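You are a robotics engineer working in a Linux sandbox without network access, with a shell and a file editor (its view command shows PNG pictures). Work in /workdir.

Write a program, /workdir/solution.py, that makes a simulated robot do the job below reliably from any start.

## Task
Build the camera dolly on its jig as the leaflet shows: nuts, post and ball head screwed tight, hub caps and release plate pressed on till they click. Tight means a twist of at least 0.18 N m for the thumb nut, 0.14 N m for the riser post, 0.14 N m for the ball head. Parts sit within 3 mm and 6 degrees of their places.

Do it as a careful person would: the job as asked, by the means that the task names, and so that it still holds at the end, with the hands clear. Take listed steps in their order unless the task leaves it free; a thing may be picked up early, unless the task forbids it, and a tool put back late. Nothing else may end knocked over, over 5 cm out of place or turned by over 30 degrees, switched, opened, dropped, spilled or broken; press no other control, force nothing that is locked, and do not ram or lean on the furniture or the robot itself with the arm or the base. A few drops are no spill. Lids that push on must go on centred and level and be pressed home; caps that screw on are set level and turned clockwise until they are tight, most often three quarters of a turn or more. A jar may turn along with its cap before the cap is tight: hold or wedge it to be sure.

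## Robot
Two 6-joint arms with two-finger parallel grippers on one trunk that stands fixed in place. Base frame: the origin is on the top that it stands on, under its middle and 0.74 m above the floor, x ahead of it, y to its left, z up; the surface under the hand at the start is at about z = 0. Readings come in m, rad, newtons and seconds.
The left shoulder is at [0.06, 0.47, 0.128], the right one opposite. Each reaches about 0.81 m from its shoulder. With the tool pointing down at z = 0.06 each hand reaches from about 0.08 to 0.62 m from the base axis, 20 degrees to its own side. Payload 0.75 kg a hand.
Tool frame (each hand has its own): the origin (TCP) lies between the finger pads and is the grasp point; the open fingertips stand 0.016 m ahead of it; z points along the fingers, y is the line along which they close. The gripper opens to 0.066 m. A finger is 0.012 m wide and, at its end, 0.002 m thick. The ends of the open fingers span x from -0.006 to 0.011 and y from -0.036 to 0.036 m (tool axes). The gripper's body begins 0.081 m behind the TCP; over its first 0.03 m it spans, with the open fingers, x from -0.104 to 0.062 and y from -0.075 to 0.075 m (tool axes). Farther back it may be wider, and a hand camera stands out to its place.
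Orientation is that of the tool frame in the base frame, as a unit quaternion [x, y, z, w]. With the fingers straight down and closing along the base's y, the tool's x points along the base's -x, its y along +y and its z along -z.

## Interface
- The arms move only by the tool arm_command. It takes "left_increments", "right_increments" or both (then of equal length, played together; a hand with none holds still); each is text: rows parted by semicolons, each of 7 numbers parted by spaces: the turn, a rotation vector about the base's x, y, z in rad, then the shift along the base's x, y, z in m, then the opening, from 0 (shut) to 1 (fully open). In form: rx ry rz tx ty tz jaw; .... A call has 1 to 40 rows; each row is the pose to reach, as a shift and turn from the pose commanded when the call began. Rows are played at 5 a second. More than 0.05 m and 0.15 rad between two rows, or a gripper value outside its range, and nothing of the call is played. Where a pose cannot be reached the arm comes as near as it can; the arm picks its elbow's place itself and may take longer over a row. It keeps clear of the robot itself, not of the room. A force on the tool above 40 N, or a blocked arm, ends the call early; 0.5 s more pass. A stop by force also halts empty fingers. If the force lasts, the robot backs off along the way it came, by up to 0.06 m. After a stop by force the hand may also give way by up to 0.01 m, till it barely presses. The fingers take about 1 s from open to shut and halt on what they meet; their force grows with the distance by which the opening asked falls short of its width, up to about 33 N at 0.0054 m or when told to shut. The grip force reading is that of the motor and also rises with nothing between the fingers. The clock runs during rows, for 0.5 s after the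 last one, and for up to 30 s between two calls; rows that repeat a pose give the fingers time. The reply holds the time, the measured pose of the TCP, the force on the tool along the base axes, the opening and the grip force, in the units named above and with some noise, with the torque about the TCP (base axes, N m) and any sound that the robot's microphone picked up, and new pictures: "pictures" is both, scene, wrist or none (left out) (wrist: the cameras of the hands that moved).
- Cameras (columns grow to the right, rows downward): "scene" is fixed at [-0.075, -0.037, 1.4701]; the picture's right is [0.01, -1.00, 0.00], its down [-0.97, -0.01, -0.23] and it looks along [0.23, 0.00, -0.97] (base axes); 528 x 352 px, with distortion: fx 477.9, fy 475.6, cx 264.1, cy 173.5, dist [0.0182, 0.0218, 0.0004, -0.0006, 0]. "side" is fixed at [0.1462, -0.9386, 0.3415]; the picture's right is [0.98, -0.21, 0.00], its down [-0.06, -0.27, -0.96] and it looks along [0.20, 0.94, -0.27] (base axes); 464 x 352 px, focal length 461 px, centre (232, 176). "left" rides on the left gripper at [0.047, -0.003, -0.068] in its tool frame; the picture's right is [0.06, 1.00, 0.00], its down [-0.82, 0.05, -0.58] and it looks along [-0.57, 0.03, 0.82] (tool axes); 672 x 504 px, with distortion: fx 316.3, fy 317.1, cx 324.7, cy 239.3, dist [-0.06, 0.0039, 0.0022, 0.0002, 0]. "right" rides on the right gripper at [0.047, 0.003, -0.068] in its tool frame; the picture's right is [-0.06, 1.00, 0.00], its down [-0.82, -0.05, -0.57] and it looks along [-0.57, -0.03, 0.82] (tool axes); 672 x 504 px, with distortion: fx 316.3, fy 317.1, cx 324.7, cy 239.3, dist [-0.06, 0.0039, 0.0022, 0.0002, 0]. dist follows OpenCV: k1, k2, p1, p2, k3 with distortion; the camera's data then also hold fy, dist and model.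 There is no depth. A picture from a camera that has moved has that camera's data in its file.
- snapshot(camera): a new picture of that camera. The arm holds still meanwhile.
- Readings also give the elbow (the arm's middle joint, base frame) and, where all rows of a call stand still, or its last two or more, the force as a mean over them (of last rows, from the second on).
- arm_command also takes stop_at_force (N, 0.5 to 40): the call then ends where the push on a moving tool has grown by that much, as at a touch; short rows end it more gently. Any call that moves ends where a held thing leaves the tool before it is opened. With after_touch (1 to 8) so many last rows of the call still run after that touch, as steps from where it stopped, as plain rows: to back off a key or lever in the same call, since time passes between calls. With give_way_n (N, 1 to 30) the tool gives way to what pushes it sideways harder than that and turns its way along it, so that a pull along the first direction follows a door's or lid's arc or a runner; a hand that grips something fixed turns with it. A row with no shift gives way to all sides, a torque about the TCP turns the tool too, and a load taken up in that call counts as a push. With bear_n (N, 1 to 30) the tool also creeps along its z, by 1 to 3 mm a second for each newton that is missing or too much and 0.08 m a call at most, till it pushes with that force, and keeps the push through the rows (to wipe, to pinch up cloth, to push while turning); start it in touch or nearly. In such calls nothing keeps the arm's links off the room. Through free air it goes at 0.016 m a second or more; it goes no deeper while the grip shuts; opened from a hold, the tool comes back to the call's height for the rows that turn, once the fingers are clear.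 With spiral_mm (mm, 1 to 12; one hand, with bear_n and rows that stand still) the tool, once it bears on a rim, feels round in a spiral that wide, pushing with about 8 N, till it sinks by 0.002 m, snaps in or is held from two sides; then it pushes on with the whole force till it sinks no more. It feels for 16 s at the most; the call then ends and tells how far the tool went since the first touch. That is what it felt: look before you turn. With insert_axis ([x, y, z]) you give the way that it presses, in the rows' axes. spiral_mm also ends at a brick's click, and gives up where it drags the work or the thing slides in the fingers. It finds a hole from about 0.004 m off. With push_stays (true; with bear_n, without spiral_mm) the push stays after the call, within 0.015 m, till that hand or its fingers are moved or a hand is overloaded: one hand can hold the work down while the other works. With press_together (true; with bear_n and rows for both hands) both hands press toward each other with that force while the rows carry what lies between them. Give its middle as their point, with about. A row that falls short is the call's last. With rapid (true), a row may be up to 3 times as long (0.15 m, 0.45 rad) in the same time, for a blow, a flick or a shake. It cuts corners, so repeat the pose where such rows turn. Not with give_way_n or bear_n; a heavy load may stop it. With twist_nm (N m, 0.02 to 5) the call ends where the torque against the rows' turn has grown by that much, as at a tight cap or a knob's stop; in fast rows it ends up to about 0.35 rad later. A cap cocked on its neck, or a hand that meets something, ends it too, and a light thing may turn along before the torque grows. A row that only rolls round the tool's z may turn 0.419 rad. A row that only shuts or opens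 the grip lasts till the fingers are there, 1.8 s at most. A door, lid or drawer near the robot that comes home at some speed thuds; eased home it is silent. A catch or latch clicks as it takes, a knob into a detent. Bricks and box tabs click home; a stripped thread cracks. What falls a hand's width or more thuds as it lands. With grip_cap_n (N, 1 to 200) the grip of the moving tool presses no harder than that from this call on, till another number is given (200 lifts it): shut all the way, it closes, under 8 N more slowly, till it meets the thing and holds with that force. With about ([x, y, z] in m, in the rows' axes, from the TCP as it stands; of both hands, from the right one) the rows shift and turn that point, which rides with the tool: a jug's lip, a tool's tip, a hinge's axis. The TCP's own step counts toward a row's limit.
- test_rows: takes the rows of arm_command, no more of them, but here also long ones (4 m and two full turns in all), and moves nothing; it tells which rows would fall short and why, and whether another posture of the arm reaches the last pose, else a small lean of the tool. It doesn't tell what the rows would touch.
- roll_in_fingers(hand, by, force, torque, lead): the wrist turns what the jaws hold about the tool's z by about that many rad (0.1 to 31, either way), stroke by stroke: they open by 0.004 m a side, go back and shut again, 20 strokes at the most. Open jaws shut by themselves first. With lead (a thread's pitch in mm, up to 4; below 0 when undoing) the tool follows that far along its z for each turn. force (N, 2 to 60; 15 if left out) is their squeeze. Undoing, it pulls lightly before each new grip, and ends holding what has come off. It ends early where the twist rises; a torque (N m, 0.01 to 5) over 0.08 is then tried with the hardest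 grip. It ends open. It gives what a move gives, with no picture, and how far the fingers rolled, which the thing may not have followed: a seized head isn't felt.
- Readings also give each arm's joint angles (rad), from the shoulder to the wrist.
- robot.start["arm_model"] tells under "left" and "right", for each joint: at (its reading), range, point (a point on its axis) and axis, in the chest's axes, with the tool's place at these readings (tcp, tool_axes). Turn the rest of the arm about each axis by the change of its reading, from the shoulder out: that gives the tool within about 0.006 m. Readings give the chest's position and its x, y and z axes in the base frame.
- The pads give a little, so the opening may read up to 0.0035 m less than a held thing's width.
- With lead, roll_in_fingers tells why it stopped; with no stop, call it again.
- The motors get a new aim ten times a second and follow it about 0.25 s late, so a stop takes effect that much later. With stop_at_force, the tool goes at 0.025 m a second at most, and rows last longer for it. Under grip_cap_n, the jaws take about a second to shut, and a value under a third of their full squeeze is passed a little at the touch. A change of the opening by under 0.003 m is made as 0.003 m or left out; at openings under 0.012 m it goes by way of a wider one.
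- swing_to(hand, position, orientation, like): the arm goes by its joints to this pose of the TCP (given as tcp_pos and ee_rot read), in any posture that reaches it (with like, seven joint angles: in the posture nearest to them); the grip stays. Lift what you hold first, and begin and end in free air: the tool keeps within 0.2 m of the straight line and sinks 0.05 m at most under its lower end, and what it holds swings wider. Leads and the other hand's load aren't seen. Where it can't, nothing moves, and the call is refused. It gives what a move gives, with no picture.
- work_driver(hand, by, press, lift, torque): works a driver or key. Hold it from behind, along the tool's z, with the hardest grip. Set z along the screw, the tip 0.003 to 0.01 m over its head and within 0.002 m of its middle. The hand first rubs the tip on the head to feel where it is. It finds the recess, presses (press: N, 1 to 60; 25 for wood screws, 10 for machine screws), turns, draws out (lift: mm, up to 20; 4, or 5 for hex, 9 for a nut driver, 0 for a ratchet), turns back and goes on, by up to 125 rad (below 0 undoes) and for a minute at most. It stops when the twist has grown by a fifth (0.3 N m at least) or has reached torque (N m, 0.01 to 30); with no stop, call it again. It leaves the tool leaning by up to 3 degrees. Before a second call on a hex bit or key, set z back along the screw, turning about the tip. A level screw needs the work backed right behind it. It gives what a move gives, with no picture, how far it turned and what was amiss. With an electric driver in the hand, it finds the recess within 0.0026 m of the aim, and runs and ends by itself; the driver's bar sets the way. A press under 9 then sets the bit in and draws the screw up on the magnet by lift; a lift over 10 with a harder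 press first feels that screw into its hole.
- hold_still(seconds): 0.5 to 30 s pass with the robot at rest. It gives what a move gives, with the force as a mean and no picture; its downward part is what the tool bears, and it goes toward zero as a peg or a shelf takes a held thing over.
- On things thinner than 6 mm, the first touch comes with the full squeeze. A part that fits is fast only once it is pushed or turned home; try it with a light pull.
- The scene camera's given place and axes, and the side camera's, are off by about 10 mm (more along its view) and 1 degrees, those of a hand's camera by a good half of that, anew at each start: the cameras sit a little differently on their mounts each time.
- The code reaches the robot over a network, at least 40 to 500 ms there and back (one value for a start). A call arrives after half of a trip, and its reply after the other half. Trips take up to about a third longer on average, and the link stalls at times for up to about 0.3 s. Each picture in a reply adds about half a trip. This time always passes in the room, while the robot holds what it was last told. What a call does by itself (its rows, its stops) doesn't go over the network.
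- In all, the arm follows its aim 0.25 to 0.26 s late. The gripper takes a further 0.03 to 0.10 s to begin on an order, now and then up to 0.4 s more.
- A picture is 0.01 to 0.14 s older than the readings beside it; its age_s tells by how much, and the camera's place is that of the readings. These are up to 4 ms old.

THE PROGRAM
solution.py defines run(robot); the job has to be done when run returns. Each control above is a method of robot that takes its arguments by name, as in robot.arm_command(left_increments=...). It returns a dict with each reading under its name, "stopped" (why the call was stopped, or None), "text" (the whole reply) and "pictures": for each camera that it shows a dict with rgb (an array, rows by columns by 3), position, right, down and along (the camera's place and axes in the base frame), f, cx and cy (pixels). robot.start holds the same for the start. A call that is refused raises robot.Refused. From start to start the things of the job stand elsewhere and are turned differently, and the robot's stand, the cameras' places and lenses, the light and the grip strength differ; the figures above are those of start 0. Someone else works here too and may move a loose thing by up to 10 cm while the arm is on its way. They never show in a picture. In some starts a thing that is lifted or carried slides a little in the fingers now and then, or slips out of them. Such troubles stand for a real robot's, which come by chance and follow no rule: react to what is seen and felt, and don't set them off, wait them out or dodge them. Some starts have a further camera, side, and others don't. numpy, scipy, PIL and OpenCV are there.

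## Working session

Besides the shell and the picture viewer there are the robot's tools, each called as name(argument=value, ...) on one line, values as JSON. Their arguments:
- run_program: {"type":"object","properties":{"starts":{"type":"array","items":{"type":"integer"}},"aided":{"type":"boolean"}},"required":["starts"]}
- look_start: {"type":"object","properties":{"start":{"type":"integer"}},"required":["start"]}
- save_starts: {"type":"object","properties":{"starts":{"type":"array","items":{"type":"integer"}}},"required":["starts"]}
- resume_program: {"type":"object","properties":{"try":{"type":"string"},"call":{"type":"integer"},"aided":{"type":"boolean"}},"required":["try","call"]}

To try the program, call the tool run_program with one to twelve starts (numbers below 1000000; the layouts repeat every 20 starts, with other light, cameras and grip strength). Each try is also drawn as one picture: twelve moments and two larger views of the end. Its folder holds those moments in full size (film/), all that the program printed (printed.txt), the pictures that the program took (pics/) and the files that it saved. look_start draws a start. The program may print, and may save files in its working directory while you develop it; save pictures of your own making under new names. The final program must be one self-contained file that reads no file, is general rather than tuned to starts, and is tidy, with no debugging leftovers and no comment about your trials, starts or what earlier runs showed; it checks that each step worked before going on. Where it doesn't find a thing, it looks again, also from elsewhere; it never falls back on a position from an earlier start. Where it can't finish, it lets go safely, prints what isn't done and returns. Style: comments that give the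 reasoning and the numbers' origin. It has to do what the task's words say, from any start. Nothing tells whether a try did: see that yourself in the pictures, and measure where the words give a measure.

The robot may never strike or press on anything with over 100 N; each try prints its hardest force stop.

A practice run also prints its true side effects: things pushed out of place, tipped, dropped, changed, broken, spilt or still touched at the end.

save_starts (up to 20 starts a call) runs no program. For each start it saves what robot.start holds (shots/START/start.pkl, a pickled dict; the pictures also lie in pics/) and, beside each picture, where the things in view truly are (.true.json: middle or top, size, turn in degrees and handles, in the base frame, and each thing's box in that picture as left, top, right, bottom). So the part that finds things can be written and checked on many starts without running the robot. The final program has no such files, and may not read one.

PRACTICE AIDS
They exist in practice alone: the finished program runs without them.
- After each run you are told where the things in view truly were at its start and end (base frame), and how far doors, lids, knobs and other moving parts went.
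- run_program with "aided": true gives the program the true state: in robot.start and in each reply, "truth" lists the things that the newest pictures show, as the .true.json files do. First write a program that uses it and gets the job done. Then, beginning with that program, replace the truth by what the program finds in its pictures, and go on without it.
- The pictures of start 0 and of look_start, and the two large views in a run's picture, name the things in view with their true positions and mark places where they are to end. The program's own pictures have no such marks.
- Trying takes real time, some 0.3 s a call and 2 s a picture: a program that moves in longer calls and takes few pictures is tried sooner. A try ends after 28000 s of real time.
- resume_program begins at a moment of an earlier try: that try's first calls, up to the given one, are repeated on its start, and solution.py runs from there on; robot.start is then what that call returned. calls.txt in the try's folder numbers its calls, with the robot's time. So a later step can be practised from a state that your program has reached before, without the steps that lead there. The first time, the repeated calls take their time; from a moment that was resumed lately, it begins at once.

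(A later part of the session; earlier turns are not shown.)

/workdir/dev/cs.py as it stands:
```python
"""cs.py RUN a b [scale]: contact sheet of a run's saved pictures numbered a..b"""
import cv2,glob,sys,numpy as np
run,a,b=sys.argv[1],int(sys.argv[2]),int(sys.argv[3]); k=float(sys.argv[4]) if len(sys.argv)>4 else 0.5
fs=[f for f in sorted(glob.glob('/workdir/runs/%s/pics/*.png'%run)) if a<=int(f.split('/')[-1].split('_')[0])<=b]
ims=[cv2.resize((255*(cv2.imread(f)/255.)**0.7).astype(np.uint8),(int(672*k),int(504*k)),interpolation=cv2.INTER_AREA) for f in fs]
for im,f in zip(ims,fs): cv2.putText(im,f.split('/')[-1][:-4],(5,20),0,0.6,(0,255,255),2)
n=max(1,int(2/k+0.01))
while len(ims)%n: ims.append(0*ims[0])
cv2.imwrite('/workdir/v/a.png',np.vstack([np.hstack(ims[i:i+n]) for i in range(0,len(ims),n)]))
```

```bash
cd /workdir; cmp solution.py runs/034_start108/solution.py && echo same; python3 - <<'EOF'
import cv2,glob,numpy as np
ims=[]
for n in range(106,118):
    f=sorted(glob.glob('/workdir/runs/034_start%d/film/*.png'%n))[-1]; im=cv2.imread(f); h,w=im.shape[:2]
    im=im[int(h*.25):int(h*.85),int(w*.25):int(w*.75)]; im=cv2.resize((255*(im/255.)**0.7).astype(np.uint8),(400,360),interpolation=cv2.INTER_CUBIC)
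    cv2.putText(im,str(n),(5,22),0,0.7,(0,255,255),2); ims.append(im)
cv2.imwrite('/workdir/v/b.png',np.vstack([np.hstack(ims[i:i+4]) for i in (0,4,8)]))
EOF
ls runs/034_start108/pics/*.png | tail -16 | xargs -n1 basename | tr '\n' ' '; cd dev; python3 cs.py 034_start108 400 700 0.5
```

```text
same
441_left.png 446_left.png 451_left.png 453_right.png 462_right.png 500_right.png 501_right.png 508_right.png 514_right.png 516_right.png 521_right.png 571_right.png 573_right.png 578_right.png 582_right.png 590_right.png 
```

View /workdir/v/b.png

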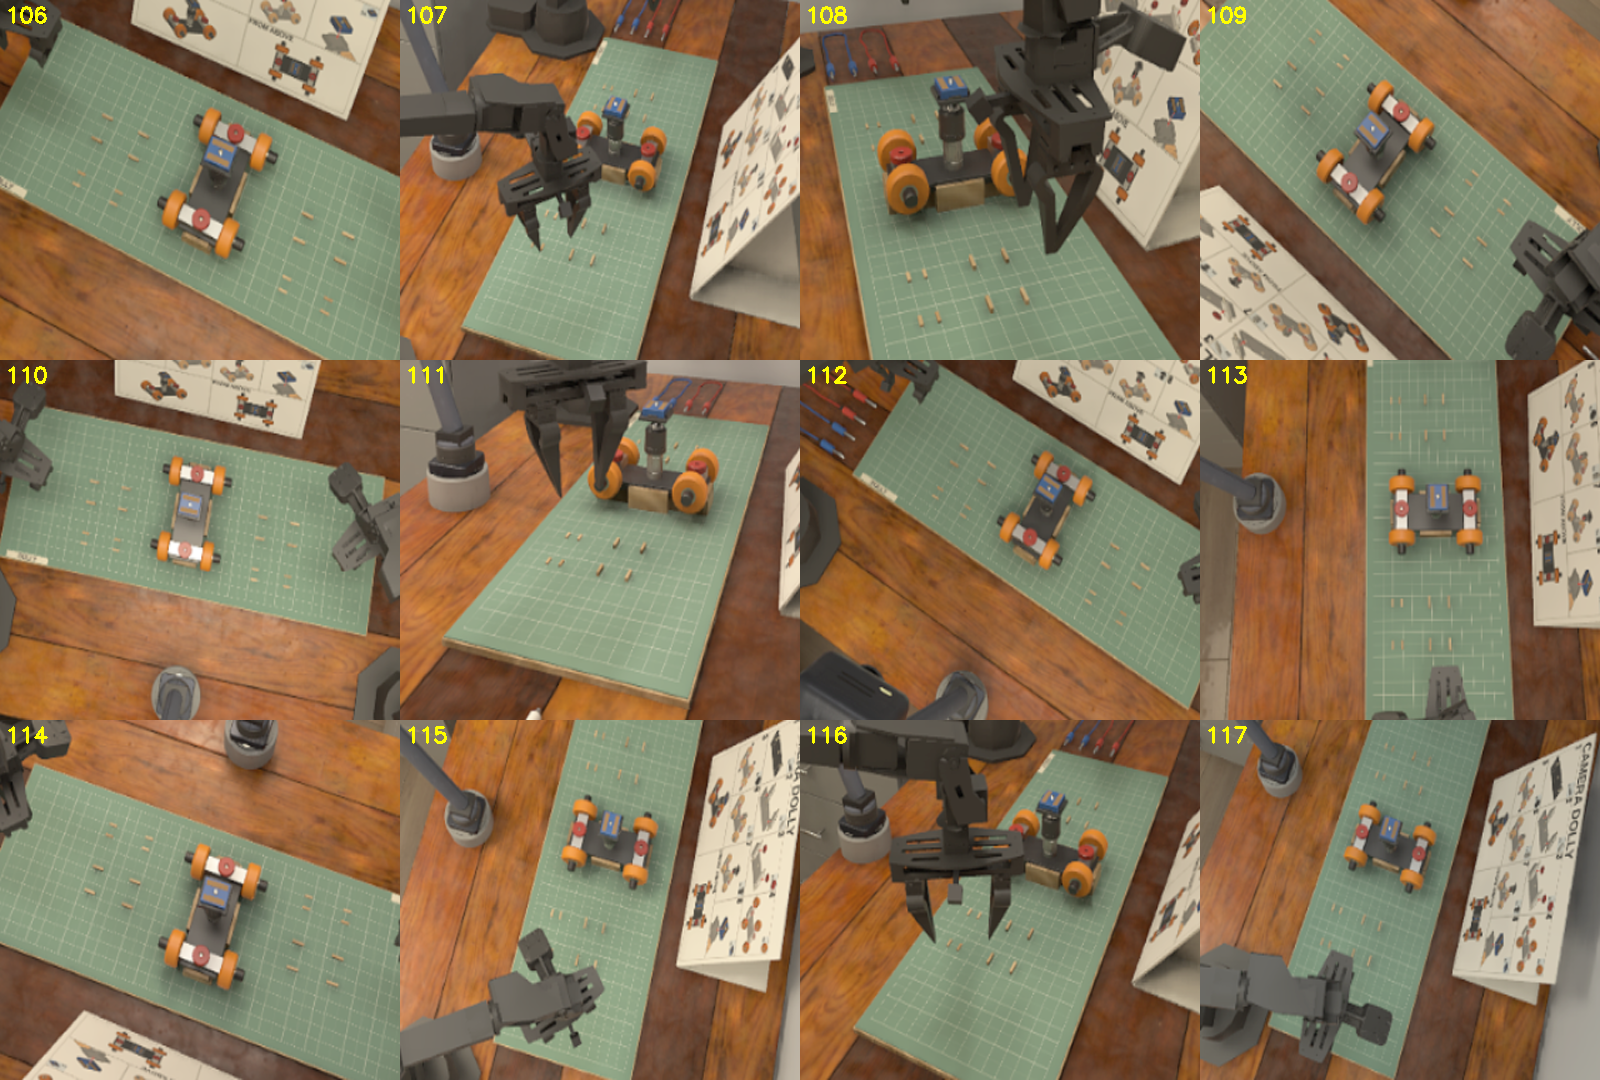

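View /workdir/v/a.png

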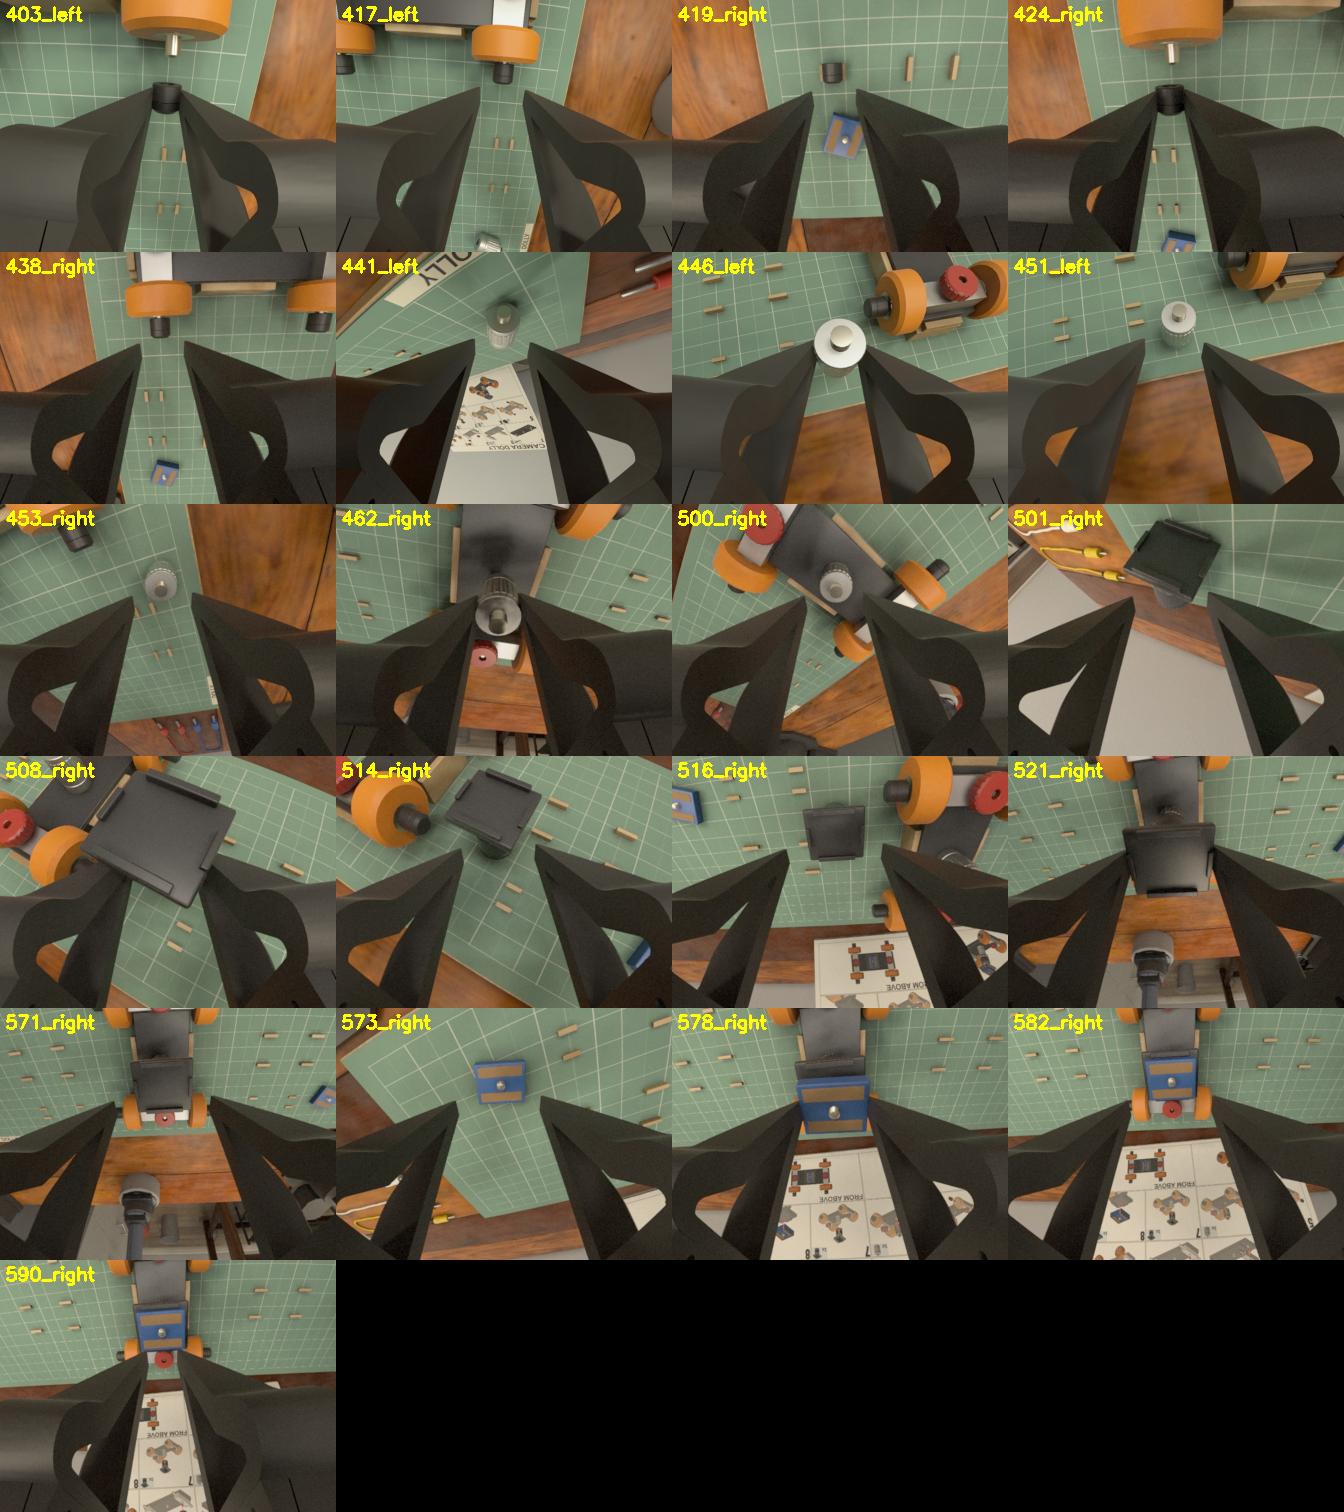

